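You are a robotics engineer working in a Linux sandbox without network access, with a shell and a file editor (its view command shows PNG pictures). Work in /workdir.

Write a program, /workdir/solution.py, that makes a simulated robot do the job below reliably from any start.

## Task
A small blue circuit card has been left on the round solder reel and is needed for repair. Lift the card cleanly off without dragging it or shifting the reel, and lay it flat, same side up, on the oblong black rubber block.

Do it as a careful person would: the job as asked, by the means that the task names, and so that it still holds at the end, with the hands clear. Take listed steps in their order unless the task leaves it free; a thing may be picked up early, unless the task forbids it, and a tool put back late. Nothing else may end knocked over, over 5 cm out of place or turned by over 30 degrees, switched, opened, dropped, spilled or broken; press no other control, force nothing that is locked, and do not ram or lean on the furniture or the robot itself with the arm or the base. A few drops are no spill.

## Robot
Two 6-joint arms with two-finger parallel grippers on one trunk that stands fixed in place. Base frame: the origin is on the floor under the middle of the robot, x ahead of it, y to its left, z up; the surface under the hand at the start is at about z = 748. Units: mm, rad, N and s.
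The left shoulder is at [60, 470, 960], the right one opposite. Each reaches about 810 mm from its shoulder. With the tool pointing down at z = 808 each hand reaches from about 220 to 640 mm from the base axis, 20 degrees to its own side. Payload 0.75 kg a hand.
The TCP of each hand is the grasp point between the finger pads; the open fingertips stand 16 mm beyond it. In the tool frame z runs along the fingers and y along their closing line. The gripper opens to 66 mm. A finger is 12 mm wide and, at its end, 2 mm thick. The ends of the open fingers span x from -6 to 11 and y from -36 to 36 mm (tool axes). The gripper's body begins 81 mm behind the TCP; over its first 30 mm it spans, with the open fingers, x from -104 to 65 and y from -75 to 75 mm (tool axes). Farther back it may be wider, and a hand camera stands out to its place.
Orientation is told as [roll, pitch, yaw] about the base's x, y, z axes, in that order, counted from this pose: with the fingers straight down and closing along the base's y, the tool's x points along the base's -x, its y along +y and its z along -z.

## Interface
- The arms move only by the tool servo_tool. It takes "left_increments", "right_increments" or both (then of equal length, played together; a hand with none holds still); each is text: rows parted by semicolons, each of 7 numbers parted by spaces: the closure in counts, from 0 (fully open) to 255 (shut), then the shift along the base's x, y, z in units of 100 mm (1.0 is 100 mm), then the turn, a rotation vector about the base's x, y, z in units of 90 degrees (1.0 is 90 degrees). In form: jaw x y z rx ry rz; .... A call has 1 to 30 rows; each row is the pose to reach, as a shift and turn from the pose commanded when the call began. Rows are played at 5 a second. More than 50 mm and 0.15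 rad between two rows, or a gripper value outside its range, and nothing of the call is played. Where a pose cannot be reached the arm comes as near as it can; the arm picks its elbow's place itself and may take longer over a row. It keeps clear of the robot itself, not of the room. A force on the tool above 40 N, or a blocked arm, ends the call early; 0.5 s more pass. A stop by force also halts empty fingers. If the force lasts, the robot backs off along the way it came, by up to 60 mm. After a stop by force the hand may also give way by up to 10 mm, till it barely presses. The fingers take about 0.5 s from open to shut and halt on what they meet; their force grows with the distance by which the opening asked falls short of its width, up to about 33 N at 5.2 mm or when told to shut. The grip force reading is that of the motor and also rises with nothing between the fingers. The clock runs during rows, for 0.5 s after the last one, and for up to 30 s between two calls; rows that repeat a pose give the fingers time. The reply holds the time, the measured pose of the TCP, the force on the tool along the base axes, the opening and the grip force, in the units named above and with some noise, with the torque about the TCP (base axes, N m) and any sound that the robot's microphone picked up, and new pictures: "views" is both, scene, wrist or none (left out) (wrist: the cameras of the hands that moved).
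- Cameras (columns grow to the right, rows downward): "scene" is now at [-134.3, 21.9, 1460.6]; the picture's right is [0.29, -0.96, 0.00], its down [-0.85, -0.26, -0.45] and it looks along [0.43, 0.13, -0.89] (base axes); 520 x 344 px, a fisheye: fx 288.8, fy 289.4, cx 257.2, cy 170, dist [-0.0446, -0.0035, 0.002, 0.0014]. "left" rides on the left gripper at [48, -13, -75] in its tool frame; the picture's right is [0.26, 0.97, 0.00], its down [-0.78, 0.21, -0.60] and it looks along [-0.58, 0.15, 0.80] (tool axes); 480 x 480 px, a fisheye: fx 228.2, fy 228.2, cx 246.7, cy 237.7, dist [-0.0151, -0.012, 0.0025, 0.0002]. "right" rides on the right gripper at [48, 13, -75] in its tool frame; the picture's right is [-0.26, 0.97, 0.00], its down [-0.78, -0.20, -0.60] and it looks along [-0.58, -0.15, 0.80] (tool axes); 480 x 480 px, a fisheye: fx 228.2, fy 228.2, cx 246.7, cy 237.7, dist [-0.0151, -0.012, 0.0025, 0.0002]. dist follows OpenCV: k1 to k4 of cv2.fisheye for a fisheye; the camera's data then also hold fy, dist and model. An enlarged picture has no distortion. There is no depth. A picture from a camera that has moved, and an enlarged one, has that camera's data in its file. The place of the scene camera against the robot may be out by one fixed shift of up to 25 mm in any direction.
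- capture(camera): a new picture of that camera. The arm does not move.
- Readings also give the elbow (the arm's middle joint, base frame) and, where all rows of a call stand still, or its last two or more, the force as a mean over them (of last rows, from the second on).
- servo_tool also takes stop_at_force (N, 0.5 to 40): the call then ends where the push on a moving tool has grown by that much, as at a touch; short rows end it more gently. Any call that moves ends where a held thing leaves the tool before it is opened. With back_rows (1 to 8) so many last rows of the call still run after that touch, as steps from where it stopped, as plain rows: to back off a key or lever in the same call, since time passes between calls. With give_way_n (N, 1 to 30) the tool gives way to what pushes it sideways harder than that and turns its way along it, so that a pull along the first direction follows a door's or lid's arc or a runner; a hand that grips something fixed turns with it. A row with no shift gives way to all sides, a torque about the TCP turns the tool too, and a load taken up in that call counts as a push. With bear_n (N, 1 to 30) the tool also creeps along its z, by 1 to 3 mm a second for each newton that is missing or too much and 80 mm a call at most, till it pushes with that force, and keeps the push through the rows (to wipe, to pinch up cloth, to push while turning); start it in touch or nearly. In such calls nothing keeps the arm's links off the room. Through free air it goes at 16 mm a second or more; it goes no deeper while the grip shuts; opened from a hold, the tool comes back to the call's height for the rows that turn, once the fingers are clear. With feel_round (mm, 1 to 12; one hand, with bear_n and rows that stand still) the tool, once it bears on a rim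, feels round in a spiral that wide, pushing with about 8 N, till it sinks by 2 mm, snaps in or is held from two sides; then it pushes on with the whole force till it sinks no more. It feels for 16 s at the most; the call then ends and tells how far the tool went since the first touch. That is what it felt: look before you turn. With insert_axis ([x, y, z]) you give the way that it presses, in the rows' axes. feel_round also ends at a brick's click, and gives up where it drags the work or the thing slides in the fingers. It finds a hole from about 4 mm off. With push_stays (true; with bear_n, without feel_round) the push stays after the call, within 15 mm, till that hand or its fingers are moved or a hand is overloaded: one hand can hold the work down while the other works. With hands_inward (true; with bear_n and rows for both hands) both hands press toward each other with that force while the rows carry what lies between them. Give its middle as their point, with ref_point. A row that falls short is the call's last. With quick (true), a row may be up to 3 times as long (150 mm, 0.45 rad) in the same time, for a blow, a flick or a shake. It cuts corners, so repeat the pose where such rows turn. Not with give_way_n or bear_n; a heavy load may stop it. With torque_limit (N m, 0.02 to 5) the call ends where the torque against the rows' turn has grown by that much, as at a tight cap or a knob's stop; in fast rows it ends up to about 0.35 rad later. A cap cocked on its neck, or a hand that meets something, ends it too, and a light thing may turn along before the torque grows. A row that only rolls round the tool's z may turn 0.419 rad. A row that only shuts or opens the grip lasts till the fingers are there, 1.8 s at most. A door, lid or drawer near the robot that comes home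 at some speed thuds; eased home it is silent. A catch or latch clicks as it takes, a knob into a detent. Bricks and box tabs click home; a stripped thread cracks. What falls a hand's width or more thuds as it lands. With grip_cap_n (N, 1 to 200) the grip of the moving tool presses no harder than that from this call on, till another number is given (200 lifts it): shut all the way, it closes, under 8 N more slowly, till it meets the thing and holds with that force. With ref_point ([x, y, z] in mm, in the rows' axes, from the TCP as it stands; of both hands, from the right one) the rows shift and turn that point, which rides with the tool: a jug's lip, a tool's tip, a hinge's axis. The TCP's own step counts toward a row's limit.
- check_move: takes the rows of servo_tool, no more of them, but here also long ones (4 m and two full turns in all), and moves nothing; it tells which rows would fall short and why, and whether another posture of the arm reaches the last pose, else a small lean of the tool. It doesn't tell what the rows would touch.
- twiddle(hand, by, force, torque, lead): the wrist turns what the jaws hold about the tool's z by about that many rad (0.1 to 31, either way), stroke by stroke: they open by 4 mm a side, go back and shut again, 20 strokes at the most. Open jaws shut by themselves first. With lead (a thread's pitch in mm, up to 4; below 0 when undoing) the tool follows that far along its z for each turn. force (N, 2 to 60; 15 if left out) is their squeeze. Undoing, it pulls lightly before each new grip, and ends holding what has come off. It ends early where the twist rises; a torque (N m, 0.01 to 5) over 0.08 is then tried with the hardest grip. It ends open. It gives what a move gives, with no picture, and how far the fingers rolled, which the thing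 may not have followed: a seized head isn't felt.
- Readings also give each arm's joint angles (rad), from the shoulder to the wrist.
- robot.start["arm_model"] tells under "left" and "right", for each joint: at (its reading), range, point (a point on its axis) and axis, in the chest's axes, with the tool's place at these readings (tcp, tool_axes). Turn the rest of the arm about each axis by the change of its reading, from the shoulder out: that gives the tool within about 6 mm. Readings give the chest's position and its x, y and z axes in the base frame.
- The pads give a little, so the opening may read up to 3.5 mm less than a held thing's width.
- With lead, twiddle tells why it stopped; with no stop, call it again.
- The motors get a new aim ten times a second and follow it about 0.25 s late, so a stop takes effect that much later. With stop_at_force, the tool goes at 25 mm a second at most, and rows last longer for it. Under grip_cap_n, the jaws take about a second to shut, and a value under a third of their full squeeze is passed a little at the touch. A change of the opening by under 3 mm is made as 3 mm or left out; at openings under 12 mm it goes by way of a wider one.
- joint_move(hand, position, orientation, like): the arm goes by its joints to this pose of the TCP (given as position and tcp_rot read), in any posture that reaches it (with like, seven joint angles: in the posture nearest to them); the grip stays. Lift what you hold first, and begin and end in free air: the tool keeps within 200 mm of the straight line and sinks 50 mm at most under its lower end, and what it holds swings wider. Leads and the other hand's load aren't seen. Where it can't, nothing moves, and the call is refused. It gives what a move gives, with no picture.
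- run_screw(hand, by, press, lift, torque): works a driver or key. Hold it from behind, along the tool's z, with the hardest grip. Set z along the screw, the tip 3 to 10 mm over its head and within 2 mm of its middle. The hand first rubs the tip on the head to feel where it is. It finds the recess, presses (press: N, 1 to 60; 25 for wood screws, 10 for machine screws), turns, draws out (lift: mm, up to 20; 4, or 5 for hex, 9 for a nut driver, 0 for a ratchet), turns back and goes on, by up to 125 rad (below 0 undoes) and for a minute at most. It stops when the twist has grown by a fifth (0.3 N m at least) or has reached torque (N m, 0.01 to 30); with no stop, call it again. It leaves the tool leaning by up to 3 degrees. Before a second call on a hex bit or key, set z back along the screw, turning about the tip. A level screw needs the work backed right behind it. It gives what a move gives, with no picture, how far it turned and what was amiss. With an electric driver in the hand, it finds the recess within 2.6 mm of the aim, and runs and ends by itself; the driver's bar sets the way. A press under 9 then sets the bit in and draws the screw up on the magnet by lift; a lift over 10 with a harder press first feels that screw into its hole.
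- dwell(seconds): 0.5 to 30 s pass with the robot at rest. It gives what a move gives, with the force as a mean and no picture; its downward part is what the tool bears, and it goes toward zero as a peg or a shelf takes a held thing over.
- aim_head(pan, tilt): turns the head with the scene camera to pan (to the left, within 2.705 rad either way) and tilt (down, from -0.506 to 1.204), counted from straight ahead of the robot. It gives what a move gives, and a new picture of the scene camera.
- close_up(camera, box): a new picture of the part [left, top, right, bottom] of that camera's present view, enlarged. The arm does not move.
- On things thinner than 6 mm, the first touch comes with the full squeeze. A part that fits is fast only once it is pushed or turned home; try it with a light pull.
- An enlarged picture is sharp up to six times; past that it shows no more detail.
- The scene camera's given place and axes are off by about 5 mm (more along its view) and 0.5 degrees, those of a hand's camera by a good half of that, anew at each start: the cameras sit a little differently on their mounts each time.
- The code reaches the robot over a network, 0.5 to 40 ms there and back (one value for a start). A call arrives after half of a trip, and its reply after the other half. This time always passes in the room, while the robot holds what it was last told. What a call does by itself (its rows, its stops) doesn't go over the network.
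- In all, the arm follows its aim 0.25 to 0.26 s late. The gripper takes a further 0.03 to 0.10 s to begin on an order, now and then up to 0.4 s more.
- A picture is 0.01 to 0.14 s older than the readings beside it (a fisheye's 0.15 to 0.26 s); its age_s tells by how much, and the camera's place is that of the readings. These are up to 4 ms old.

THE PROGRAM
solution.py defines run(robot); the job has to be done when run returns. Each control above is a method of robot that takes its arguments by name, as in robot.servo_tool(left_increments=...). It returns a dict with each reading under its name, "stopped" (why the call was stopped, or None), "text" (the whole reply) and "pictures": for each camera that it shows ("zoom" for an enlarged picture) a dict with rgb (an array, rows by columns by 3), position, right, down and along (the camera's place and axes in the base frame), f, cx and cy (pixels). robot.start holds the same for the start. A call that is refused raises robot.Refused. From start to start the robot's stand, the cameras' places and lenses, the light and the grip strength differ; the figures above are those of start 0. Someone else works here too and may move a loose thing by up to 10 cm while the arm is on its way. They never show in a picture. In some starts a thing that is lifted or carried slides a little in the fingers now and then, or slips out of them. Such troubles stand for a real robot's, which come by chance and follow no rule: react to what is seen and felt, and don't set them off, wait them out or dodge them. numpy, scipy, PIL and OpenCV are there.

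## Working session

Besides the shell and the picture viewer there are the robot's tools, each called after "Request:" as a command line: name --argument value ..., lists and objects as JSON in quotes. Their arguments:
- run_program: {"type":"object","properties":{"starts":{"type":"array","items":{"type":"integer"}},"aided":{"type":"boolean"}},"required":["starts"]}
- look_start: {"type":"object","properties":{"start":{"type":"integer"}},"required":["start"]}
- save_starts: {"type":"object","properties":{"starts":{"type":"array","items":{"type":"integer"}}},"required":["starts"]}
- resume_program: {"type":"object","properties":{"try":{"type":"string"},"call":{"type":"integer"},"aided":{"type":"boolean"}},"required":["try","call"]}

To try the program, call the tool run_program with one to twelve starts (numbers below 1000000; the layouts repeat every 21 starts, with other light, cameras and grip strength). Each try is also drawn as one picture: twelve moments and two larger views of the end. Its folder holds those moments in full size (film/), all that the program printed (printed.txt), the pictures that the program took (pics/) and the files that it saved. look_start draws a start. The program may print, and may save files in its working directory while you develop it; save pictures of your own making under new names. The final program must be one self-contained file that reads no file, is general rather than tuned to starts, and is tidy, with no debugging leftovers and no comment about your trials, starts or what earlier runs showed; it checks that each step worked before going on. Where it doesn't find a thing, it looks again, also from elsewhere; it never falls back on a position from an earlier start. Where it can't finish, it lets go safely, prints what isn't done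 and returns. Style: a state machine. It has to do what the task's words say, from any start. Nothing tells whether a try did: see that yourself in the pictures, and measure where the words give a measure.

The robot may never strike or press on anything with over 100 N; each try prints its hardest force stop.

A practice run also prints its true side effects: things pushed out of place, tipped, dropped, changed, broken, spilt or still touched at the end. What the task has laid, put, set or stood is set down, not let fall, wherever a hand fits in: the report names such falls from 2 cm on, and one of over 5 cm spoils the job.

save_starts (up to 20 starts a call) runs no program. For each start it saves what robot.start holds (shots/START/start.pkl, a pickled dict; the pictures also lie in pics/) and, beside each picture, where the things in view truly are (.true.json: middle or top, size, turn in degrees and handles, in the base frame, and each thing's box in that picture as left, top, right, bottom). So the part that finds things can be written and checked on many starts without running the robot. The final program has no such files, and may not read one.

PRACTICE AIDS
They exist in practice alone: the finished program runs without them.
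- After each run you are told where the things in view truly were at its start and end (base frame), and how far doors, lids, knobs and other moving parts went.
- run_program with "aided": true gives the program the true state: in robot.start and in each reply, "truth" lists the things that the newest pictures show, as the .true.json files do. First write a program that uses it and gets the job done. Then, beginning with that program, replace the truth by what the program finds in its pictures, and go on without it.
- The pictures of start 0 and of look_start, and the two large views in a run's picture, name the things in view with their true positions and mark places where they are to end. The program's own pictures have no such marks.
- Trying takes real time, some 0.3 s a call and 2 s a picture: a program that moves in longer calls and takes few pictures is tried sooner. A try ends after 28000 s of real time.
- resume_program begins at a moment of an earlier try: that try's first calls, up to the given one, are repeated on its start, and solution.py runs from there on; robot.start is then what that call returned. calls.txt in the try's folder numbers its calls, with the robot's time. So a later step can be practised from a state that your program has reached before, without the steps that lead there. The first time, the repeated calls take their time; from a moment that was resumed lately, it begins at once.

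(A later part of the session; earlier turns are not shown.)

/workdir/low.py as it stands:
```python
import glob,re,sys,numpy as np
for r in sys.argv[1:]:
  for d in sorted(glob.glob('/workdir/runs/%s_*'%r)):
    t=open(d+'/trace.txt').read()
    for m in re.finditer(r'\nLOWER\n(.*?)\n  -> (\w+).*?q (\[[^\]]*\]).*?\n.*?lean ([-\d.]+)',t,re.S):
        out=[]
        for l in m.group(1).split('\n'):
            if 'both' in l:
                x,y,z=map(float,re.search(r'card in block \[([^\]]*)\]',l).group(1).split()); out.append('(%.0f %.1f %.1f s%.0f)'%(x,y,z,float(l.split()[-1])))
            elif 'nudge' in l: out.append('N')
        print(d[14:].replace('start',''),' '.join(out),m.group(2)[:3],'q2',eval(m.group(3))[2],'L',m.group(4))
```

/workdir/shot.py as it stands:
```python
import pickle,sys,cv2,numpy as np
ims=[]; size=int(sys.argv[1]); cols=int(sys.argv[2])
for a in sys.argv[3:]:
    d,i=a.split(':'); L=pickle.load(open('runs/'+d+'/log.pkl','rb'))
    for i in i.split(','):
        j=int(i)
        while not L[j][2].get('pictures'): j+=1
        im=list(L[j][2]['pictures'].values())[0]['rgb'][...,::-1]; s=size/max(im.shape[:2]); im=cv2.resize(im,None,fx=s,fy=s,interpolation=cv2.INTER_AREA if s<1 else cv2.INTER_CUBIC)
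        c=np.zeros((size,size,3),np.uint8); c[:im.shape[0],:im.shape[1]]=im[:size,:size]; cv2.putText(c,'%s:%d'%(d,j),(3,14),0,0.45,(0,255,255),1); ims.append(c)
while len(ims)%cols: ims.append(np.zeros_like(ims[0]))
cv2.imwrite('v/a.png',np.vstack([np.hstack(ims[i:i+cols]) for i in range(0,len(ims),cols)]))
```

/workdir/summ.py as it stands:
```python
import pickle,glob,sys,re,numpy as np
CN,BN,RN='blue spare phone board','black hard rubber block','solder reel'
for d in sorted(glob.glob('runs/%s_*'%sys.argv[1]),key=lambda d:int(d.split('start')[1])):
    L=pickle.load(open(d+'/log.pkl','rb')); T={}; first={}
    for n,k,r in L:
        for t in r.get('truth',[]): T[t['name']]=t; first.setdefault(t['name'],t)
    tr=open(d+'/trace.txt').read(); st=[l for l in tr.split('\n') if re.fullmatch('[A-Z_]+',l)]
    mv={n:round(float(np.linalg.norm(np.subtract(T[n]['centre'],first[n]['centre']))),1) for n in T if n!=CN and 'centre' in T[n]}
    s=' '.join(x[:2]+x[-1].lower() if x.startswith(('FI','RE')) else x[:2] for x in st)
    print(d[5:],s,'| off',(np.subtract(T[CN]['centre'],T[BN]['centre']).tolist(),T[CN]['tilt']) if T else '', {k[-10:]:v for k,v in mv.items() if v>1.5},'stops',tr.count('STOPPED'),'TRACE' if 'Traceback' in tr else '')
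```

```bash
cd /workdir && python3 low.py 026; python3 summ.py 026 | cut -d'|' -f1 | grep 52; sed -n '/^GRIP/,$p' runs/026_start52/trace.txt | grep -v level | sed 's/ dq .*//' | cut -c1-180 | head -82
```

```text
026_52 (3 -4.0 10.7 s1) N (2 -1.8 9.9 s2) (0 -0.7 2.8 s2) REL q2 0.75 L 28.1
026_55 (3 -2.2 13.1 s0) (3 -2.4 10.0 s1) N (2 -1.0 10.5 s1) (1 -0.3 4.9 s2) (-0 0.0 1.5 s2) REL q2 0.93 L 21.2
026_64 (3 -6.0 13.5 s1) N (3 -0.8 14.1 s1) (2 0.1 6.3 s1) (2 -0.5 6.1 s1) (2 0.3 2.1 s1) REL q2 0.82 L 33.5
026_67 (3 2.1 12.5 s2) N (2 -2.0 12.2 s2) (1 -0.7 9.1 s2) (1 0.7 3.8 s1) (1 0.8 1.4 s2) REL q2 0.81 L 36.2
026_70 (4 -2.6 12.2 s0) N (2 -1.8 10.6 s1) (2 -1.8 7.7 s1) (1 -0.3 4.3 s1) (-0 -0.8 1.1 s2) REL q2 0.72 L 31.2
026_71 (3 -1.3 12.5 s1) (2 0.2 7.9 s4) N (1 -0.3 9.4 s2) (0 0.7 5.6 s2) (-1 0.3 3.3 s2) (-1 -0.1 1.7 s2) REL q2 0.87 L 18.2
026_start52 SU FId ME AP GR LI FIk REr FId ME AP GR REr FId ME AP GR LI FIk CA LO REe VE REt 
GRIP
   28 t=31.1 jaws 36 moved [ 0.2  0.0 -0.0]
   29 t=32.4 jaws 0 moved [-0.1 -0.1 -0.1]
  -> LIFT card [433.2  29.5 791.9] y87.8 s0.9 block [325.5 124.6 755.7] y99.2 s0.0 q [0.84, 0.92, 1.08, 0.53, 0.74, 2.14] op 31.3 8.8 | 
     cornerB in card [21.3 -0.1 -4.2] lean 32.8 yaxis [-1.2  0.9] card in block [-111.0  -91.1   36.2]
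LIFT
   31 t=34.8 want [ 1.6  1.8 10.0] got [0.6 1.8 5.7]
   32 t=37.1 want [-0.6 -1.8  9.3] got [-0.8 -1.8 10.0]
  -> FIND_BLOCK card [433.4  29.3 807.5] y87.9 s0.9 block [325.5 124.6 755.7] y99.2 s0.0 q [0.84, 0.9, 1.08, 0.52, 0.77, 2.16] op 31.3 8.7 | 
     cornerB in card [21.3 -0.1 -4.3] lean 32.7 yaxis [-1.2  1.6] card in block [-111.2  -91.3   51.8]
FIND_BLOCK
   STOPPED servo_tool stopped in row 7 (right hand): the held thing left the tool; the commanded pose is now the measured one
RECOVER
   35 t=41.4 jaws 42 moved [-0.3  0.5  0.4]
   36 t=44.1 want [-0.0 -0.0 40.0] got [ 0.5  1.2 48.6]
   37 t=45.2 jaws 66 moved [1.3 0.5 0.3]
  -> FIND_CARD card [358.2  42.8 808.8] y96.9 s0.4 block [325.5 124.6 755.7] y99.2 s0.0 q [0.94, 0.71, 1.27, 0.57, 0.76, 2.06] op 66.0 0.0 | 
FIND_CARD
   38 t=46.4 swing [346.6  37.4 983.3] sag [  1 -25  -6   0  -2   1]
  -> MEASURE card [390.3  35.8 779.6] y90.2 s6.8 block [325.5 124.6 755.7] y99.2 s0.0 q [0.96, 0.57, 1.06, 0.3, 1.16, 2.47] op 66.0 0.0 | 
MEASURE
   40 t=49.8 want [ 40.3  12.9 -92.4] got [ 40.5  12.1 -96.1]
   42 t=53.0 want [ -0.3   9.7 -62.0] got [  0.2  10.4 -60.9]
  -> APPROACH card [391.4  46.0 770.0] y90.6 s5.1 block [332.4 127.1 760.3] y99.1 s0.0 q [0.93, 0.88, 1.02, 0.37, 0.91, 2.31] op 66.0 0.1 | 
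APPROACH
   46 t=57.6 jaws 42 moved [-0.3 -0.3 -0.2]
   47 t=60.1 want [  2.0   1.2 -22.0] got [  0.6   0.7 -24.3]
   49 t=62.5 want [  2.3   1.7 -10.9] got [ 2.4  2.9 -9.7]
      nudge [  0.3  -1.5 -10.8] [ 0.5  0.4 -0.5] shares [-0.6 -0.5 -8.9  0.2 -0.1 -0.1] 
   52 t=65.2 want [ -0.0  -2.3 -10.9] got [ 1.3  0.4 -6.0]
      nudge [-0.7 -1.7 -5.4] [-1.3  1.6  0.8] shares [-0.7  0.3 -4.7  0.7  0.3  0.2] 
   54 t=67.4 want [-1.7 -2.3 -4.8] got [-0.6 -0.4 -1.5]
      nudge [-0.4 -1.6 -4.2] [0.4 2.5 2.0] shares [-0.5  0.4 -3.5  1.1 -0.0  0.6] 
   56 t=69.5 want [-0.4 -3.0 -4.0] got [0.0 0.5 2.1]
  -> GRIP card [392.6  46.8 770.1] y90.5 s5.9 block [332.4 127.1 760.3] y99.1 s0.0 q [0.87, 0.93, 1.17, 0.78, 0.7, 1.96] op 41.8 0.0 | 
     cornerB in card [22.8 -0.2  4.4] lean 36.2 yaxis [-1.4  1.5] card in block [-88.9 -46.7   9.8]
GRIP
   57 t=70.7 jaws 36 moved [-0.1 -1.0 -0.9]
   58 t=73.4 jaws 0 moved [-0.9 -1.6 -1.8]
  -> RECOVER card [392.6  46.8 770.1] y90.5 s5.9 block [332.4 127.1 760.3] y99.1 s0.0 q [0.87, 0.93, 1.18, 0.78, 0.71, 1.96] op 0.3 0.1 | 
     cornerB in card [20.1  0.6  1.6] lean 35.9 yaxis [-1.6  1.0] card in block [-88.9 -46.7   9.8]
RECOVER
   59 t=74.9 jaws 42 moved [-1.7  1.3  0.2]
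   60 t=77.8 want [-0.0 -0.0 40.0] got [-1.3 -2.6 32.0]
   61 t=79.3 jaws 66 moved [ 0.0  0.1 -0.0]
  -> FIND_CARD card [391.7  46.7 773.1] y88.6 s6.2 block [332.4 127.1 760.3] y99.1 s0.0 q [0.87, 0.86, 1.18, 0.72, 0.76, 2.05] op 66.0 0.1 | 
FIND_CARD
   62 t=80.6 swing [368.9  40.0 984.2] sag [ -1 -24  -6   0   3   5]
  -> MEASURE card [390.9  35.8 779.9] y90.8 s5.4 block [332.4 127.1 760.3] y99.1 s0.0 q [0.93, 0.64, 0.94, 0.3, 1.22, 2.46] op 66.0 0.0 | 
MEASURE
   64 t=83.9 want [ 18.7  10.4 -92.9] got [ 18.0   9.1 -95.4]
   66 t=87.2 want [ -0.1  10.1 -62.9] got [  0.6   9.2 -65.3]
  -> APPROACH card [392.2  46.1 769.2] y90.5 s5.0 block [336.7 122.7 767.9] y99.1 s0.0 q [0.92, 0.89, 1.02, 0.37, 0.92, 2.31] op 66.0 0.1 | 
APPROACH
   70 t=91.3 jaws 42 moved [-0.1 -1.1 -1.5]
   71 t=93.4 want [  2.2   3.8 -17.6] got [  1.1   3.8 -17.1]
   73 t=95.8 want [  1.4   0.5 -13.9] got [  1.8   0.1 -14.3]
      nudge [-0.1  0.4 -9.5] [ 0.8 -0.3  0.0] shares [ 0.1 -0.3 -7.8 -0.1 -0.2  0.0] 
   76 t=98.4 want [-0.1 -0.8 -9.7] got [ 0.6  1.4 -6.0]
      nudge [-0.4 -0.9 -4.0] [-1.9  1.1  0.8] shares [-0.5  0.2 -3.5  0.5  0.4  0.2] 
   78 t=100.6 want [-1.2 -1.6 -3.7] got [-1.5 -0.4 -1.8]
      nudge [ 1.1 -0.8 -1.9] [0.2 1.8 1.3] shares [-0.3 -0.3 -1.5  0.8 -0.0  0.4] 
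   80 t=102.7 want [ 0.1 -2.0 -1.4] got [-1.1 -1.0 -0.5]
  -> GRIP card [393.0  46.9 770.6] y90.3 s5.6 block [336.7 122.7 767.9] y99.1 s0.0 q [0.88, 0.93, 1.15, 0.69, 0.72, 2.05] op 42.2 0.1 | 
     cornerB in card [19.5  1.9 -0.9] lean 32.2 yaxis [-1.8  1.4] card in block [-83.7 -43.6   2.7]
GRIP
   81 t=103.6 jaws 36 moved [ 0.5 -0.9 -1.0]
   82 t=104.9 jaws 0 moved [0.7 0.2 0.4]
  -> LIFT card [393.2  46.5 770.5] y92.0 s5.5 block [336.7 122.7 767.9] y99.1 s0.0 q [0.88, 0.93, 1.15, 0.69, 0.72, 2.05] op 31.6 8.8 | 
     cornerB in card [19.0  0.1 -1.2] lean 32.8 yaxis [-3.7  1.6] card in block [-84.1 -43.7   2.6]
LIFT
   84 t=107.3 want [ 1.8  2.2 10.0] got [1.4 0.5 4.3]
   85 t=110.4 want [-1.4 -0.5 25.7] got [-0.9 -0.9 25.5]
  -> FIND_BLOCK card [393.6  46.1 800.1] y92.1 s6.4 block [336.7 122.7 767.9] y99.1 s0.0 q [0.88, 0.87, 1.16, 0.65, 0.76, 2.1] op 31.6 9.2 | 
     cornerB in card [19.0  0.1 -0.8] lean 33.6 yaxis [-3.8  2.5] card in block [-84.6 -44.1  32.2]
FIND_BLOCK
   87 t=113.0 want [-47.2  -2.9  -0.6] got [-46.0  -3.9  -0.1]
  -> CARRY card [348.7  41.7 799.8] y94.0 s1.4 block [341.4 121.5 771.8] y99.1 s0.1 q [0.96, 0.77, 1.37, 0.67, 0.62, 1.95] op 31.3 8.5 | 
CARRY
   91 t=116.7 want [-3.3 44.6 -7.0] got [-4.4 43.2 -7.1]
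      both True card in block [-35.6   0.8  19.4] true  block [341.3 120.9 771.8] B [20.2  0.1 -0.5] slope 3.8
   93 t=119.6 want [-2.9 38.8 -7.3] got [-1.5 37.8 -7.4]
```

```bash
cd /workdir && python3 shot.py 330 4 026_start52:33,39,43,48,53,55,63,72,79,83,86,88
```

```text
(no output)
```

View /workdir/v/a.png

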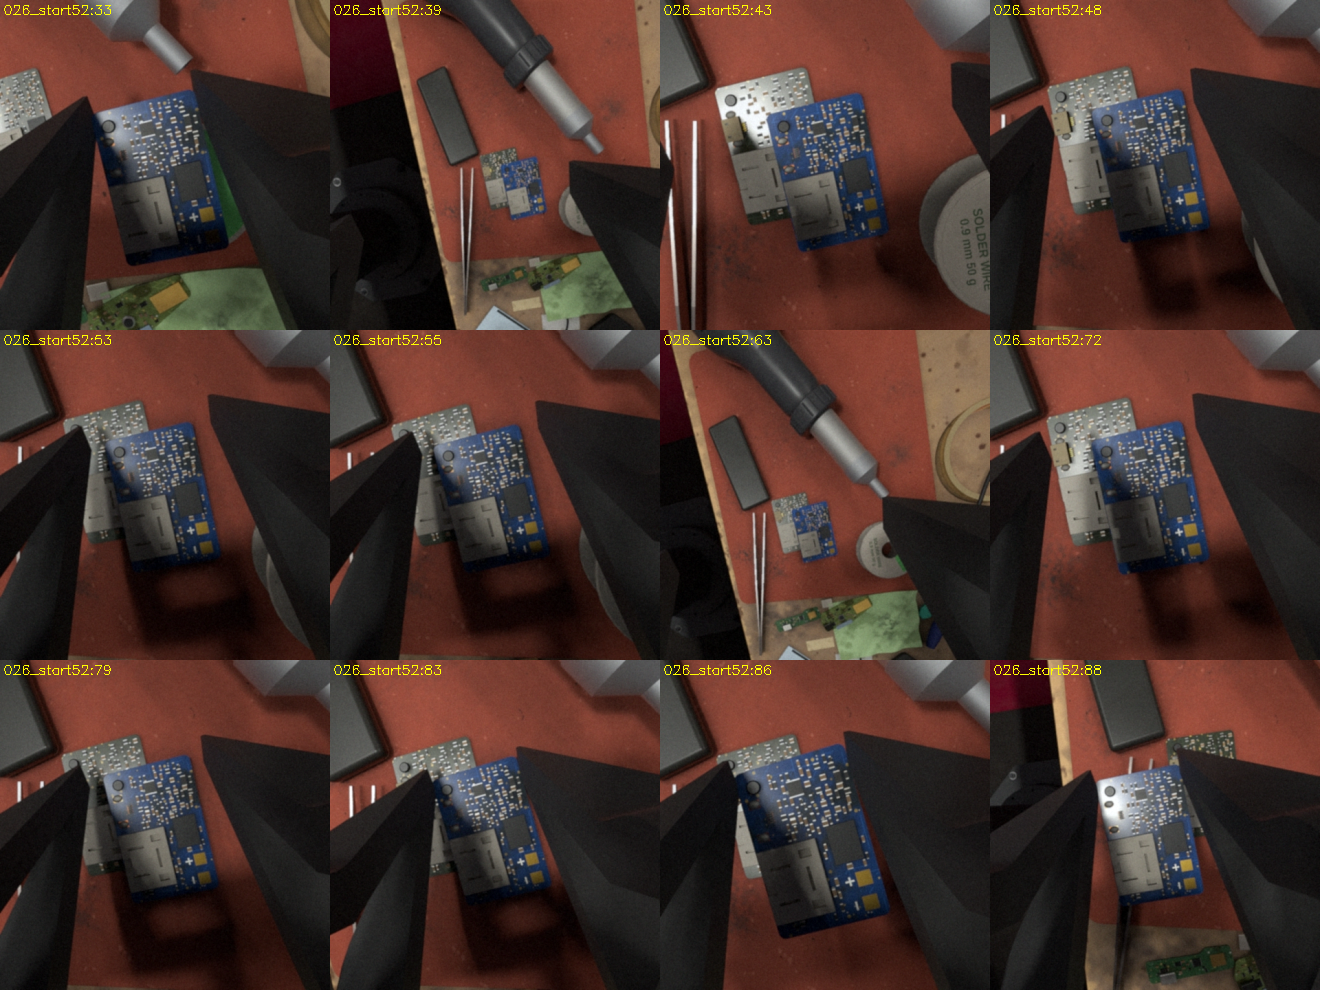

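```bash
cd /workdir && wc -l src/*.py && cat build.sh && cat src/4_job.py
```

```text
  164 src/1_geometry.py
  340 src/2_vision.py
  243 src/3_arm.py
  409 src/4_job.py
   55 src/debug.py
   23 src/exp1.py
   18 src/exp2.py
   40 src/exp3.py
   18 src/exp4.py
 1310 total
#!/bin/bash
cd /workdir
cat src/1_geometry.py src/2_vision.py src/3_arm.py src/4_job.py > final.py
if [ "$1" = final ]; then cp final.py solution.py; else cat final.py src/debug.py $1 > solution.py; fi
python3 -m py_compile solution.py && wc -l solution.py
# ----------------------------------------------------------------------------------------- job

WORK_AREA = np.array([430.0, 20.0, 775.0])    # the middle of the bench top that the hand can reach
HEAD_VIEWS = ((0.0, 0.85), (0.25, 0.95), (-0.25, 0.75))
HIGH = 1120.0                                 # a height at which the hands are out of the way
VIEW_LEAN = np.radians(25)
LEANS = np.radians(np.arange(18, 33.1, 1.5))
MOST_LEAN = np.radians(36)                    # beyond this the gripper's body comes too near the bench
GRIP_OPENING = 42.0
GRIP_FORCE = 10.0
DEEP_GRIP = 4.5                               # of the fingertips below an overhanging card
SHALLOW_GRIP = 1.2                            # where something may lie under them
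REEL_CLEARANCE = 2.0
CARRY_HEIGHT = 15.0
RELEASE_GAPS = (3.0, 4.5, 9.0)                # as seen, after 0, 1 and 2 steps in which the card hardly sank
REACH_TO_SPARE = 10.0                         # since the block's place is known only roughly before the grip
MOST_OFF_CENTRE = 10


class State(Enum):
    SURVEY = auto()
    FIND_CARD = auto()
    MEASURE = auto()
    APPROACH = auto()
    GRIP = auto()
    LIFT = auto()
    FIND_BLOCK = auto()
    SEEK_BLOCK = auto()
    CARRY = auto()
    LOWER = auto()
    RELEASE = auto()
    VERIFY = auto()
    RETREAT = auto()
    RECOVER = auto()
    GIVE_UP = auto()
    DONE = auto()


class Job:
    """One method for each state; each does its step, checks it and names the next state."""
    MOST_VISITS = 7

    def __init__(self, robot):
        self.robot, self.hand = robot, Hand(robot)
        self.visits, self.head_views = Counter(), cycle(HEAD_VIEWS)
        self.card = self.block = self.reel = None    # where they were last seen
        self.on_reel = self.overhangs = False
        self.parts_up = None                         # which side of the card was up at first
        self.source = None                           # where the card was taken from
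        self.hold = None                             # the fingers, in the card's frame
        self.trouble = "the card was not seen to lie flat on the rubber block"
        self.lead = None                             # where to seek the card

    def run(self):
        state = State.SURVEY
        while state is not State.DONE:
            self.visits[state] += 1
            if self.visits[state] > self.MOST_VISITS:
                state = State.GIVE_UP
            try:
                state = getattr(self, state.name.lower())()
            except (Halted, self.robot.Refused) as reason:
                print(f"{state.name} was halted: {reason}")
                state = State.RECOVER

    # -- moving

    def outward(self, slab):
        return slab.facing(slab.p - self.hand.chain.shoulder)

    def viewpoint(self, place, height):
        """The tool's pose for looking down on a place, as near to over it as the arm reaches."""
        fingers = Pose.flat(place.p + UP * height, place.yaw) @ leaning_fingers(VIEW_LEAN, 18, 0)
        return self.hand.within_reach(self.hand.tool_for(fingers), height + 30)

    def rise(self, height, step=10):
        self.hand.go(self.hand.tool.moved(UP * height), step)

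    def break_contact(self):
        """Lift the hand cleanly by a few mm."""
        risen = 0
        for _ in range(6):
            risen += self.hand.raise_by_shoulder(10 - risen)
            if risen > 4:
                return
        raise Halted("the hand does not rise")

    def bring_card(self, card, step):
        self.hand.go(self.hand.tool_for(card @ self.hold), step)

    def eased(self, card):
        """That pose of the held card, changed no more than is needed to bring it within reach.

        First the fingers lean more, so that the card's near end hangs down; then they stop short.
        """
        most = MOST_LEAN - np.arctan2(self.hold.R[0, 2], -self.hold.R[2, 2])
        for tip, short in (*product(np.arange(0, most, 0.02), [0]), *product([most], range(MOST_OFF_CENTRE + 1))):
            pose = card @ Pose(turn(-Y * tip), np.array([-short, 0, abs(tip) * CARD.length / 2]))
            if self.hand.reaches(self.hand.tool_for(pose @ self.hold)):
                break
        return pose

    def bring_card_back(self):
        """Hold the card over the place from which it was taken."""
        above = self.eased(self.source.moved(UP * CARRY_HEIGHT))
        self.rise(max(above.p[2] - self.card.p[2], 1))
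        self.bring_card(above, step=15)
        self.card = above

    def goal(self, short=0.0):
        """The card's pose on the middle of the block, or so many mm short of it."""
        return self.block @ Pose.flat([-short, 0, CARD.thickness])

    def holding(self):
        return self.hand.closure == 255 and -4 < self.hand.opening - CARD.width < 2

    def lies_on_block(self):
        offset = abs(self.goal().inv()(self.card.p))
        return all(offset < [14, 7, 5]) and self.card.slope < np.radians(8)

    # -- seeing

    def look_from_head(self):
        """An enlarged picture of the work area, with the head turned another way each time."""
        pan, tilt = next(self.head_views)
        scene = View(self.robot.aim_head(pan=pan, tilt=tilt)["pictures"]["scene"])
        box = scene.box_round(WORK_AREA + np.array([[-190, 0, 0], [190, 0, 0], [0, -200, 0], [0, 200, 0]]))
        return View(self.robot.close_up(camera="scene", box=box)["pictures"]["zoom"])

    def see_card(self, leeway=50):
        """Measure the card anew near where it was. Gives the view, or None if it isn't there."""
        view = self.hand.look(self.card(CARD.corners(leeway - 28)))
        card = find_card(view, self.card.p, leeway, last=self.card)
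        if card is None:
            return None
        self.card = self.outward(card)
        return view

    def see_card_from_afar(self, place):
        card = find_card(self.hand.look(Pose.flat(place)(CARD.corners(85))), place, 120)
        if card:
            self.card = self.outward(card)
        return card is not None

    def see_held(self, points):
        """A view of the points with the held card masked; it also shows if the card has slid."""
        view, felt = self.hand.look(points), self.hand.fingers @ self.hold.inv()
        self.card = (find_card(view, felt.p, 40, last=felt) or felt).facing(felt.R[:, 0])
        self.hold = self.card.inv() @ self.hand.fingers
        view.hide(self.card(CARD.corners(0.7)))
        return view

    def see_block(self):
        """Seek the block in the whole wrist picture, then measure it in an enlarged one."""
        def look(points=None):
            view = self.hand.look(points)
            view.hide(self.card(CARD.corners(0.7)))
            return view

        for place in spot_block(look(), self.block.p, 150):
            block = find_block(look(place(BLOCK.corners(25))), place.p, 60)
            if block:
                self.block = self.outward(block)
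                return True
        return False

    def see_block_below(self):
        """Follow the block while the held card hides most of it."""
        both = np.vstack([self.block(BLOCK.corners(12)), (self.hand.fingers @ self.hold.inv())(CARD.corners(8))])
        block = track_block(self.see_held(both), self.block)
        self.block = block or self.block
        return block is not None

    # -- holding

    def clearance(self, hold):
        """The room between the reel and the fingers as they close, counted up to what is wanted."""
        if self.reel is None:
            return REEL_CLEARANCE
        points = finger_points((CARD.width, GRIP_OPENING), (1, -1), np.arange(0, 35, 0.5))
        return min(distance_from_reel((self.card @ hold)(points), self.reel), REEL_CLEARANCE)

    def plan_hold(self, depth):
        """The hold nearest the card's middle that clears the reel, with the least lean that is in reach."""
        ends = (self.card, self.hand.drawn_in(self.goal(), -REACH_TO_SPARE))
        places = [end.moved(UP * height) for end in ends for height in (0, CARRY_HEIGHT)]
        for lean in LEANS:
            alongs = sorted(np.arange(-18, 19 + depth, 0.25), key=abs)
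            hold = max((leaning_fingers(lean, along, depth) for along in alongs), key=self.clearance)
            if all(self.hand.reaches(self.hand.tool_for(place @ hold)) for place in places):
                break
        return hold

    def line_up(self, height, tolerance, tries):
        """Steer the fingers to that height over their hold, looking again after each step."""
        planned = self.card
        for _ in range(tries):
            view = self.see_card()
            if not view or np.linalg.norm(self.card.p - planned.p) > 15:
                raise Halted("the card is not where it was")
            if self.on_reel:
                self.card = self.hand.level_by(view, self.card)
            fingers = (self.card @ self.hold).moved(UP * height)
            tip = fingers @ BACK_EDGE
            if self.hand.steer(fingers, tip if self.overhangs else Pose(self.card.R, tip.p), tolerance):
                return True
        return False

    def line_up_over_block(self):
        """True if the fingertips are beside the block, or will sink past its edges; else steer them so."""
        height = (self.hand.fingers @ BACK_EDGE).p[2] - self.block.p[2]
        above = self.eased(self.goal()).moved(self.hand.arc * height)
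        above.p[2] = self.card.p[2] + max(3 - height, 0)
        fingers = above @ self.hold
        return height < 1 or self.hand.steer(fingers, Pose(self.block.R, (fingers @ BACK_EDGE).p),
                                             [3.5, 1.3, 3, 0.04, 0.05, 0.05])

    # -- states

    def survey(self):
        """With both hands out of the way, note from the head what may be the card and the block."""
        hand = self.hand
        climb = HIGH - hand.reply[f"{IDLE_HAND}_position"][2]
        ways = [np.r_[UP * climb * k / 6, 0, 0, 0] for k in range(1, 7)]
        self.robot.servo_tool(**{f"{IDLE_HAND}_increments": rows_text(0, ways)})
        hand.swing(hand.within_reach(hand.tool.moved(UP * (HIGH - hand.tool.p[2])), 300))
        view = self.look_from_head()
        self.lead = spot_card(view, WORK_AREA, 220)[0]
        self.block = self.outward(search_slab(view, BlockLook(), WORK_AREA - UP * 10, 220, step=2)[0][1])
        return State.FIND_CARD

    def find_card(self):
        """Make sure of the card from well above, and from several sides, since it may glare."""
        over = WORK_AREA + np.clip(self.lead - WORK_AREA, -60, 60)
        for aside in ([-20, -20, 0], [-80, -10, 0], [20, 20, 0]):
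            self.hand.swing(self.viewpoint(Pose.flat(over + aside, np.pi / 2), 200))
            if (self.see_card_from_afar(self.lead)
                    or any(map(self.see_card_from_afar, spot_card(self.hand.look(), WORK_AREA, 220)[:2]))):
                return State.MEASURE
        return State.SURVEY

    def measure(self):
        """From close by, measure the fingers, the card and what it lies on."""
        hand, parts_up = self.hand, None
        hand.go(self.viewpoint(self.card, 100))
        self.see_card(leeway=80)
        for height, aside in ((45, 0), (35, -10), (55, 15)):
            hand.go(self.viewpoint(self.card @ Pose.flat([0, aside, 0]), height), step=15)
            if not hand.calibrated:
                hand.calibrate()
            view = hand.calibrated and self.see_card()
            if not view:
                continue
            parts_up, reel = shows_parts(view, self.card), find_reel(view, self.card)
            self.on_reel = reel is not None
            if self.on_reel:
                self.card = hand.level_by(view, self.card)
                self.reel = self.card(reel)
            if self.on_reel or self.reel is not None and self.card.p[2] < self.reel[2] - 8:
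                break
        if parts_up is None:
            return State.RECOVER
        if self.parts_up is None:
            self.parts_up = parts_up
        if parts_up != self.parts_up or self.card.slope > np.radians(30):
            self.trouble = "the card has turned over or stands on edge, and is not on the rubber block"
            return State.GIVE_UP
        self.see_block()
        if np.linalg.norm(self.card.p - self.block.p) < 16 and self.visits[State.VERIFY] < self.visits[State.LIFT]:
            return State.VERIFY
        return State.APPROACH

    def approach(self):
        """Bring the fingers astride the card: well down where it overhangs, else barely below its edges."""
        self.hold = self.plan_hold(DEEP_GRIP)
        self.overhangs = self.on_reel and self.clearance(self.hold) > REEL_CLEARANCE / 2
        if not self.overhangs:
            self.hold = self.plan_hold(SHALLOW_GRIP)
        self.hand.set_jaws(GRIP_OPENING, grip_cap_n=GRIP_FORCE)
        self.bring_card(self.card.moved(UP * 24), step=10)
        if not self.line_up(10, [1.5, 1.2, 2.5, 0.025, 0.04, 0.025], tries=12):
            return State.RECOVER
        if self.overhangs:
            return State.GRIP if self.line_up(0, [1.1, 0.7, 1.9, 0.03, 0.06, 0.03], tries=12) else State.RECOVER
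        self.line_up(0, [3, 2.5, 1.2, 0.04, 0.08, 0.06], tries=3)    # the ground may keep them from going so low
        return State.GRIP

    def grip(self):
        hand = self.hand
        hand.set_jaws(CARD.width + 3.5)
        hand.set_jaws(0)
        if not self.holding() or not self.see_card():
            return State.RECOVER
        self.hold = self.card.inv() @ hand.fingers
        return State.LIFT

    def lift(self):
        self.source = self.card
        self.break_contact()
        self.bring_card(self.source.moved(UP * (CARRY_HEIGHT if self.on_reel else 2 * CARRY_HEIGHT)), step=4)
        self.see_held(self.source(CARD.corners(22)))
        return State.FIND_BLOCK if self.holding() else State.RECOVER

    def find_block(self):
        """Carry the card level to where the whole block shows beyond it, and measure that."""
        for aside in (0, -35):
            stand_off = self.goal(80) @ Pose.flat([0, aside, 0])
            stand_off.p[2] = max(self.card.p[2], self.block.p[2] + 25)
            self.hand.go(self.hand.within_reach(self.hand.tool_for(stand_off @ self.hold), 60), step=15)
            self.see_held(stand_off(CARD.corners(22)))
            if not self.holding():
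                return State.RECOVER
            if self.see_block():
                return State.CARRY
        return State.SEEK_BLOCK

    def seek_block(self):
        """Go back the way the card came, and seek the block from there, failing that from the head."""
        self.bring_card_back()
        if not self.see_block():
            for place in spot_block(self.look_from_head(), WORK_AREA - UP * 10, 220)[:1]:
                self.block = self.outward(Pose.flat([*place.p[:2], self.block.p[2]], place.yaw))
        return State.FIND_BLOCK

    def carry(self):
        self.bring_card(self.eased(self.goal(35).moved(UP * 20)), step=12)
        if not self.see_block_below():
            return State.RECOVER
        self.bring_card(self.eased(self.goal()).moved(self.hand.arc * 13), step=8)
        return State.LOWER

    def lower(self):
        """Keep the card lined up over the block, and sink it by the shoulder till it all but touches."""
        stalls = steerings = 0
        for _ in range(20):
            if stalls == len(RELEASE_GAPS) or not self.see_block_below() or not self.holding():
                break
            gap = self.card.p[2] - self.goal().p[2]
            if gap < RELEASE_GAPS[stalls]:
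                return State.RELEASE
            if steerings < 6 and not self.line_up_over_block():
                stalls, steerings = 0, steerings + 1
                continue
            step = max(gap - 8, min(gap - 2, 3))
            stalls = stalls + 1 if self.hand.raise_by_shoulder(-step) > -0.4 * step else 0
        return State.RECOVER

    def release(self):
        self.hand.set_jaws(GRIP_OPENING)
        self.break_contact()
        self.rise(20)
        self.hand.set_jaws(FULL_OPENING)
        return State.VERIFY

    def verify(self):
        for height, aside in ((None, 0), (45, -15), (60, 15)):
            if height:
                self.hand.go(self.viewpoint(self.goal() @ Pose.flat([0, aside, 0]), height), step=10)
            view = self.hand.look(self.block(BLOCK.corners(15)))
            card = find_card(view, self.goal().p, 60, last=self.card)
            if card:
                self.card, same_side_up = self.outward(card), shows_parts(view, card) == self.parts_up
                view.hide(card(CARD.corners(0.7)))
                block = track_block(view, self.block)
                self.block = block or self.block
                if block and same_side_up and self.lies_on_block():
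                    return State.RETREAT
        return State.RECOVER

    def retreat(self):
        with suppress(Halted):
            self.hand.go(self.hand.within_reach(self.hand.tool.moved(UP * 100), 150), step=15)
        print("The card lies flat on the block.")
        return State.DONE

    def recover(self):
        """Back off upward. Go on with the card if it is still held, else seek it again."""
        hand = self.hand
        if hand.closure == 255:
            self.card = hand.fingers @ self.hold.inv()
        if self.holding() and self.source:
            self.rise(max(self.block.p[2] + 30 - self.card.p[2], 3), step=5)
            hand.swing(hand.tool.moved(UP * 3))
            self.card = hand.fingers @ self.hold.inv()
            return State.SEEK_BLOCK
        hand.set_jaws(max(hand.opening, GRIP_OPENING))
        self.rise(40)
        hand.set_jaws(FULL_OPENING)
        if self.card is None:
            return State.SURVEY
        self.lead = np.r_[self.card.p[:2], WORK_AREA[2]]
        return State.FIND_CARD

    def give_up(self):
        """Put the card back if it is still held, and get clear."""
        hand = self.hand
        with suppress(Halted, self.robot.Refused):
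            if self.holding() and self.source:
                self.bring_card_back()
                self.bring_card(self.eased(self.source.moved(UP * 2)), step=4)
        with suppress(Halted, self.robot.Refused):
            hand.set_jaws(max(hand.opening, GRIP_OPENING))
            self.rise(60)
        print(f"Not done: {self.trouble}.")
        return State.DONE


def run(robot):
    Job(robot).run()
```

```bash
cd /workdir && cat src/1_geometry.py src/3_arm.py
```

```text
"""Lift the blue circuit card off the solder reel and lay it flat on the black rubber block.

The right hand takes the card by its two long edges where it overhangs the reel. The arm is soft
and its readings are off, so every fine step is steered by the wrist camera, which sees the
fingers, the card and the block in one picture. Units are mm, rad and N.
"""
from collections import Counter
from contextlib import suppress
from dataclasses import dataclass
from enum import Enum, auto
from itertools import cycle, product

import cv2
import numpy as np
from scipy.spatial.transform import Rotation

# ------------------------------------------------------------------------------------ geometry

X, Y, UP = np.eye(3)


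def unit(v):
    return v / np.linalg.norm(v, axis=-1, keepdims=True)


def turn(rotation_vector):
    return Rotation.from_rotvec(rotation_vector).as_matrix()


def turn_of(matrix):
    return Rotation.from_matrix(matrix).as_rotvec()


@dataclass
class Pose:
    """A frame: `a @ b` chains frames, `a(points)` maps points out of the frame."""
    R: np.ndarray
    p: np.ndarray

    @staticmethod
    def from_axes(axes, position):
        u, _, v = np.linalg.svd(np.array(axes, float).T)
        return Pose(u @ v, np.array(position, float))

    @staticmethod
    def flat(position, yaw=0.0):
        return Pose(turn(UP * yaw), np.array(position, float))

    def __matmul__(self, other):
        return Pose(self.R @ other.R, self(other.p))

    def __call__(self, points):
        return np.asarray(points, float) @ self.R.T + self.p

    def inv(self):
        return Pose(self.R.T, -self.R.T @ self.p)

    def moved(self, shift, spin=(0, 0, 0)):
        """Shifted along and turned about the outer axes."""
        return Pose(turn(spin) @ self.R, self.p + shift)

    def way_to(self, other):
        """The shift and turn that lead to the other pose, as six numbers."""
        return np.r_[other.p - self.p, turn_of(other.R @ self.R.T)]

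    def facing(self, direction):
        """The same slab, with its long axis counted the way of the direction."""
        return self if self.R[:, 0] @ direction >= 0 else self @ Pose.flat([0, 0, 0], np.pi)

    @property
    def yaw(self):
        return np.arctan2(self.R[1, 0], self.R[0, 0])

    @property
    def slope(self):
        return np.arccos(np.clip(self.R[2, 2], -1, 1))


@dataclass
class Slab:
    """A flat oblong thing. Its frame is in the middle of its top, with x along its length."""
    length: float
    width: float
    thickness: float
    edge_radius: float
    corner_radius: float

    def corners(self, margin=0.0, z=0.0):
        return np.array([[i * (self.length / 2 + margin), j * (self.width / 2 + margin), z]
                         for i, j in product((1, -1), repeat=2)])

    def outline(self, eye):
        """The four sides as they stand out for an eye at that point."""
        half, radius = np.array([self.length, self.width]) / 2, self.edge_radius
        sides = []
        for axis, sign in product((0, 1), (1, -1)):
            outward, along = np.eye(3)[axis] * sign, np.eye(3)[1 - axis]
            flank_shows = eye @ outward > half[axis] - radius
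            base = outward * (half[axis] - radius) + UP * (radius - self.thickness if flank_shows else -radius)
            normal = unit(np.cross(along, eye - base))
            normal *= np.sign(normal @ outward)
            span = half[1 - axis] - self.corner_radius
            steps = np.linspace(-span, span, int(2 * span) + 1)[:, None]
            sides.append((base + radius * normal + steps * along, normal, along))
        return sides


CARD = Slab(49, 32, 1, 0, 2.5)
BLOCK = Slab(78, 28, 8, 2, 4)
REEL_RADIUS = 22.5
LABEL_RADIUS = 20.5

FULL_OPENING = 66.0
TIP_FRONT, TIP_BACK, TIP_Z = 8.0, -2.0, 16.0    # corners of a fingertip, in tool axes
BACK_FLARE = np.radians(20)                     # a finger widens by this angle behind its tip
BACK_EDGE = Pose(turn(Y * BACK_FLARE), np.array([TIP_BACK, 0, TIP_Z]))


def label_outline(_eye):
    """The rim of the reel's round label."""
    angles = np.arange(0, 2 * np.pi, 1 / LABEL_RADIUS)
    outward = np.stack([np.cos(angles), np.sin(angles), 0 * angles], 1)
    return [(LABEL_RADIUS * outward, outward, np.cross(UP, outward))]


def finger_outline(_eye):
    """The tip, back edge and front edge of each wide open finger, in tool axes."""
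    sides = []
    for sign in (1, -1):
        y = sign * FULL_OPENING / 2
        for corner, along, steps, outward in (
                ([TIP_FRONT, y, TIP_Z], -X, np.arange(1, 9.1, 0.5), -sign * Y),
                ([TIP_BACK, y, TIP_Z], [-0.34, sign * 0.1, -0.94], np.arange(1, 23), -sign * Y),
                ([TIP_FRONT, y + sign * 1.5, TIP_Z], [0.17, sign * 0.42, -0.89], np.arange(1, 23), X)):
            along = unit(np.array(along))
            sides.append((corner + steps[:, None] * along, outward, along))
    return sides


def finger_points(openings, sides, heights, margin=0.0):
    """Points round the fingers at those heights above their tips, in tool axes."""
    opening, side, height, across, through = np.meshgrid(openings, sides, heights, np.linspace(0, 1, 5), (0, 1))
    back, front = TIP_BACK - 0.36 * height - margin, TIP_FRONT + 0.19 * height + margin
    inner, outer = 0.1 * height - margin / 2, 1.5 + 0.48 * height + margin
    return np.stack([back + across * (front - back), side * (opening / 2 + inner + through * (outer - inner)),
                     TIP_Z - height], -1).reshape(-1, 3)


def distance_from_reel(points, reel):
    """How near the points come to the reel whose top has that middle; below 0 if any is inside it."""
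    beyond = np.stack([np.hypot(*(points - reel)[:, :2].T) - REEL_RADIUS, points[:, 2] - reel[2]])
    return np.min(np.hypot(*np.maximum(beyond, 0)) + np.minimum(beyond.max(0), 0))


def leaning_fingers(lean, along, depth):
    """The fingers astride a card, in its frame, pointing down and by `lean` toward its +x end.

    The lowest corner of their tips is at x = along, and `depth` below the card's underside.
    """
    cos, sin = np.cos(lean), np.sin(lean)
    axes = np.array([[cos, 0, sin], [0, -1, 0], [sin, 0, -cos]]).T
    return Pose(axes, np.array([along, 0, -CARD.thickness - depth]) - axes @ [TIP_BACK, 0, TIP_Z])


# ----------------------------------------------------------------------------------------- arm

HAND, IDLE_HAND = "right", "left"
FINGERS_DOWN = np.diag([-1.0, 1.0, -1.0])


class Halted(Exception):
    """A step cannot go on."""


def rows_text(closure, ways):
    return "; ".join(f"{closure} " + " ".join(f"{value:.5f}" for value in (*way[:3] / 100, *way[3:] / (np.pi / 2)))
                     for way in ways)


class Kinematics:
    """The chain of the six working joints, from the robot's own description."""
    LIMIT_MARGIN = 0.06
    LEAST_ELBOW_BEND = 0.74    # a straighter arm wavers, and reads forces that aren't there

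    def __init__(self, start):
        model = start["arm_model"][HAND]
        chest = Pose.from_axes(start["chest axes"], start["chest position"])
        self.joints = [i for i, (low, high) in enumerate(model["range"]) if high > low]
        self.zero, points, axes, limits = (np.array(model[key], float)[self.joints]
                                           for key in ("at", "point", "axis", "range"))
        self.points, self.axes = chest(points), unit(axes @ chest.R.T)
        self.tool = chest @ Pose.from_axes(model["tool_axes"], model["tcp"])
        self.low, self.high = limits[:, 0] + self.LIMIT_MARGIN, limits[:, 1] - self.LIMIT_MARGIN
        self.low[2] = self.LEAST_ELBOW_BEND
        self.shoulder = self.points[1]

    def forward(self, angles):
        """The tool's pose and Jacobian."""
        link, axes, points = Pose.flat([0, 0, 0]), [], []
        for axis, point, angle in zip(self.axes, self.points, angles - self.zero):
            axes.append(link.R @ axis)
            points.append(link(point))
            rotation = turn(axis * angle)
            link = link @ Pose(rotation, point - rotation @ point)
        tool = link @ self.tool
        return tool, np.hstack([np.cross(axes, tool.p - np.array(points)), axes]).T

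    def inverse(self, goal, angles):
        """The joint angles for a tool pose, sought from the given ones, or None."""
        for _ in range(25):
            tool, jacobian = self.forward(angles)
            change = np.linalg.lstsq(jacobian, tool.way_to(goal), rcond=None)[0]
            angles = angles + change / max(1, abs(change).max() / 0.3)
            angles[2] = max(angles[2], 0.1)
            if abs(change).max() < 1e-5:
                return angles
        return None


class Arm:
    """Moves the soft arm by its joints.

    A joint stands still until its command leads it by enough to overcome its load and friction.
    The lead for the load is learnt from each move; that for friction is given only while it moves.
    """
    PLAY = np.array([2, 22, 6, 3, 4, 2.5]) / 1000        # about half of each joint's dead band
    SCATTER = np.array([1.5, 4, 4, 2, 2, 2]) / 1000      # how exactly each joint can be set
    LEARNING = np.array([0.4, 0.7, 0.3, 0.3, 0.3, 0.3])
    MOST_MISS = 17.0                                     # a free move ends nearer to its aim than this
    SHOULDER = np.eye(6)[1]

    def __init__(self, robot):
        self.robot, self.chain = robot, Kinematics(robot.start)
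        self.closure = 0
        self.read(robot.start)
        self.command, self.sag = self.angles.copy(), np.zeros(6)

    def read(self, reply):
        """Take in a reply. The position is read more finely than the angles, so it refines them."""
        angles = np.array(reply[f"{HAND}_joint angles"])[self.chain.joints]
        tool, jacobian = self.chain.forward(angles)
        self.angles = angles + np.linalg.pinv(jacobian[:3]) @ (reply[f"{HAND}_position"] - tool.p)
        self.tool, self.jacobian = self.chain.forward(self.angles)
        self.opening = reply[f"{HAND}_opening"]
        self.reply = reply
        if reply.get("stopped"):
            self.command = self.angles + self.lead(self.SHOULDER)
            raise Halted(reply["stopped"])

    def lead(self, directions=0):
        return self.sag + directions * self.PLAY

    def angles_for(self, tool, near):
        angles = self.chain.inverse(tool, near)
        if angles is None:
            raise Halted("the pose is out of reach")
        return angles

    def swing(self, tool):
        """Move by the joints through free air. From then on the robot's own command is known exactly."""
        goal, like = self.angles_for(tool, self.angles), np.zeros(7)
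        like[self.chain.joints] = command = goal + self.lead(np.sign(goal - self.angles))
        aim = self.chain.forward(command)[0]
        orientation = Rotation.from_matrix(aim.R @ FINGERS_DOWN).as_euler("xyz")
        self.read(self.robot.joint_move(hand=HAND, position=aim.p.tolist(), orientation=orientation.tolist(),
                                        like=like.tolist()))
        self.command = command
        self.sag += np.maximum(self.LEARNING, self.SHOULDER) * (goal - self.angles)

    def play(self, commands, **options):
        """Send joint commands as rows, with more rows between where the steps are too long."""
        rows, last = [], self.command
        for command in commands:
            way = self.chain.forward(last)[0].way_to(self.chain.forward(command)[0])
            count = int(max(np.linalg.norm(way[:3]) / 45, np.linalg.norm(way[3:]) / 0.14)) + 1
            rows += list(np.linspace(last, command, count + 1)[1:])
            last = command
        for first in range(0, len(rows), 30):
            origin, batch = self.chain.forward(self.command)[0], rows[first:first + 30]
            text = rows_text(self.closure, [origin.way_to(self.chain.forward(row)[0]) for row in batch])
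            self.read(self.robot.servo_tool(**{f"{HAND}_increments": text}, **options))
            self.command = batch[-1]

    def follow(self, path):
        """Run through joint angles, and learn from what each joint falls short by."""
        steps = np.diff([self.angles, *path], axis=0)
        directions = np.sign(steps) * (abs(steps) > 1e-4)
        commands = [angles + self.lead(direction) for angles, direction in zip(path, directions)]
        self.play([self.angles + self.lead(directions[0]), *commands, *[commands[-1]] * 3,
                   *[path[-1] + self.lead()] * 2])
        if np.linalg.norm(self.chain.forward(path[-1])[0].p - self.tool.p) > self.MOST_MISS:
            raise Halted("something holds the arm up")
        self.sag += self.LEARNING * (path[-1] - self.angles)

    def reaches(self, tool):
        angles = self.chain.inverse(tool, self.angles)
        return angles is not None and all((self.chain.low < angles) & (angles < self.chain.high))

    def drawn_in(self, tool, distance):
        return tool.moved(unit((self.chain.shoulder - tool.p) * [1, 1, 0]) * distance)

    def within_reach(self, tool, farthest):
        """The pose, drawn level toward the shoulder as far as is needed; failing that, the present one."""
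        return next(filter(self.reaches, (self.drawn_in(tool, way) for way in range(0, farthest, 6))), self.tool)

    def go(self, tool, step=25):
        """Move the tool along a straight line, by `step` mm a row."""
        way, path = self.tool.way_to(tool), [self.angles]
        count = int(max(np.linalg.norm(way[:3]) / step, np.linalg.norm(way[3:]) / 0.1)) + 1
        for share in np.arange(1, count + 1) / count:
            path.append(self.angles_for(self.tool.moved(way[:3] * share, way[3:] * share), path[-1]))
        self.follow(path[1:])

    def nudge(self, way, gauge):
        """Make a small move with the fewest joints that will do, since each adds its stick-slip.

        The gauge turns a way into shares of what may be left of it.
        """
        wanted, effect = gauge @ way, gauge @ self.jacobian

        def plan(used):
            change = np.linalg.lstsq(effect * used, wanted, rcond=None)[0] * used
            left = effect @ change - wanted
            return abs(left).max() > 0.7, left @ left + np.sum((effect * used * self.SCATTER) ** 2), change

        plans = [plan(np.array(used)) for used in product((0, 1), repeat=6) if any(used)]
        change = min(plans, key=lambda entry: entry[:2])[2]
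        count = int(np.linalg.norm(way[:3]) / 3) + 1
        self.follow([self.angles + change * (k + 1) / count for k in range(count)])

    @property
    def arc(self):
        """The tool's way for each mm that the shoulder alone lifts it."""
        return self.jacobian[:3] @ self.SHOULDER / (self.jacobian[2] @ self.SHOULDER)

    def raise_by_shoulder(self, height):
        """Lift or lower with one joint alone, so that no other can set off first and push sideways."""
        change, start = self.SHOULDER * height / (self.jacobian[2] @ self.SHOULDER), self.tool.p[2]
        self.follow([self.angles + change * share for share in (1 / 3, 2 / 3, 1)])
        return self.tool.p[2] - start

    def set_jaws(self, opening, **options):
        self.closure = round(255 * (1 - opening / FULL_OPENING))
        self.play([self.command] * 2, **options)


class Hand(Arm):
    """The arm with its wrist camera, and what that has shown of the hand's true pose."""

    def __init__(self, robot):
        super().__init__(robot)
        self.lens = View(robot.start["pictures"][HAND])
        self.camera = self.tool.inv() @ self.lens.pose    # the camera, in the tool's frame as read
        self.mount = self.camera.inv()                    # the fingers, in the camera's frame
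        self.tilt = Pose.flat([0, 0, 0])                  # how the hand is truly turned against its reading
        self.calibrated = False

    @property
    def fingers(self):
        return self.tool @ self.tilt @ self.camera @ self.mount

    def tool_for(self, fingers):
        return fingers @ (self.tilt @ self.camera @ self.mount).inv()

    def steer(self, fingers, frame, tolerance):
        """True if the fingers are at that pose, within a tolerance taken in the frame; else move them on."""
        way = self.tool.way_to(self.tool_for(fingers))
        lever = np.eye(6)
        lever[:3, 3:] = np.cross(np.eye(3), frame.p - fingers.p).T
        gauge = np.kron(np.eye(2), frame.R.T) @ lever / np.array(tolerance)[:, None]
        if abs(gauge @ way).max() < 1:
            return True
        if np.linalg.norm(way[:3]) > 11:
            self.go(self.tool_for(fingers), step=5)
        else:
            self.nudge(way, gauge)
        return False

    def look(self, points=None):
        """A wrist picture with the fingers masked: enlarged round the points, or the whole of it."""
        if points is None:
            view = View(self.robot.capture(camera=HAND)["pictures"][HAND])
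        else:
            self.lens.pose = self.tool @ self.tilt @ self.camera
            view = View(self.robot.close_up(camera=HAND, box=self.lens.box_round(points))["pictures"]["zoom"])
        self.camera = self.tool.inv() @ view.pose
        view.pose = self.tool @ self.tilt @ self.camera
        for side, height in product((1, -1), range(-1, 69, 10)) if self.calibrated else ():
            view.hide(self.fingers(finger_points(self.opening, side, (height, height + 10), margin=1.0)))
        return view

    def calibrate(self):
        """Measure where the wide open fingers are before the camera."""
        view = self.look(self.fingers([[x, y, z] for x, y, z in product((-10, 20), (-48, 48), (0, 20))]))
        fingers = find_fingers(view, self.fingers)
        if fingers:
            self.mount, self.calibrated = view.pose.inv() @ fingers, True

    def level_by(self, view, thing):
        """Correct the hand's tilt, and the view, by a thing that lies level. Gives its corrected pose."""
        spin = turn(np.cross(thing.R[:, 2], UP))
        correction = Pose(spin, self.tool.p - spin @ self.tool.p)
        self.tilt = self.tool.inv() @ correction @ self.tool @ self.tilt
        view.pose = correction @ view.pose
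        return correction @ thing
```

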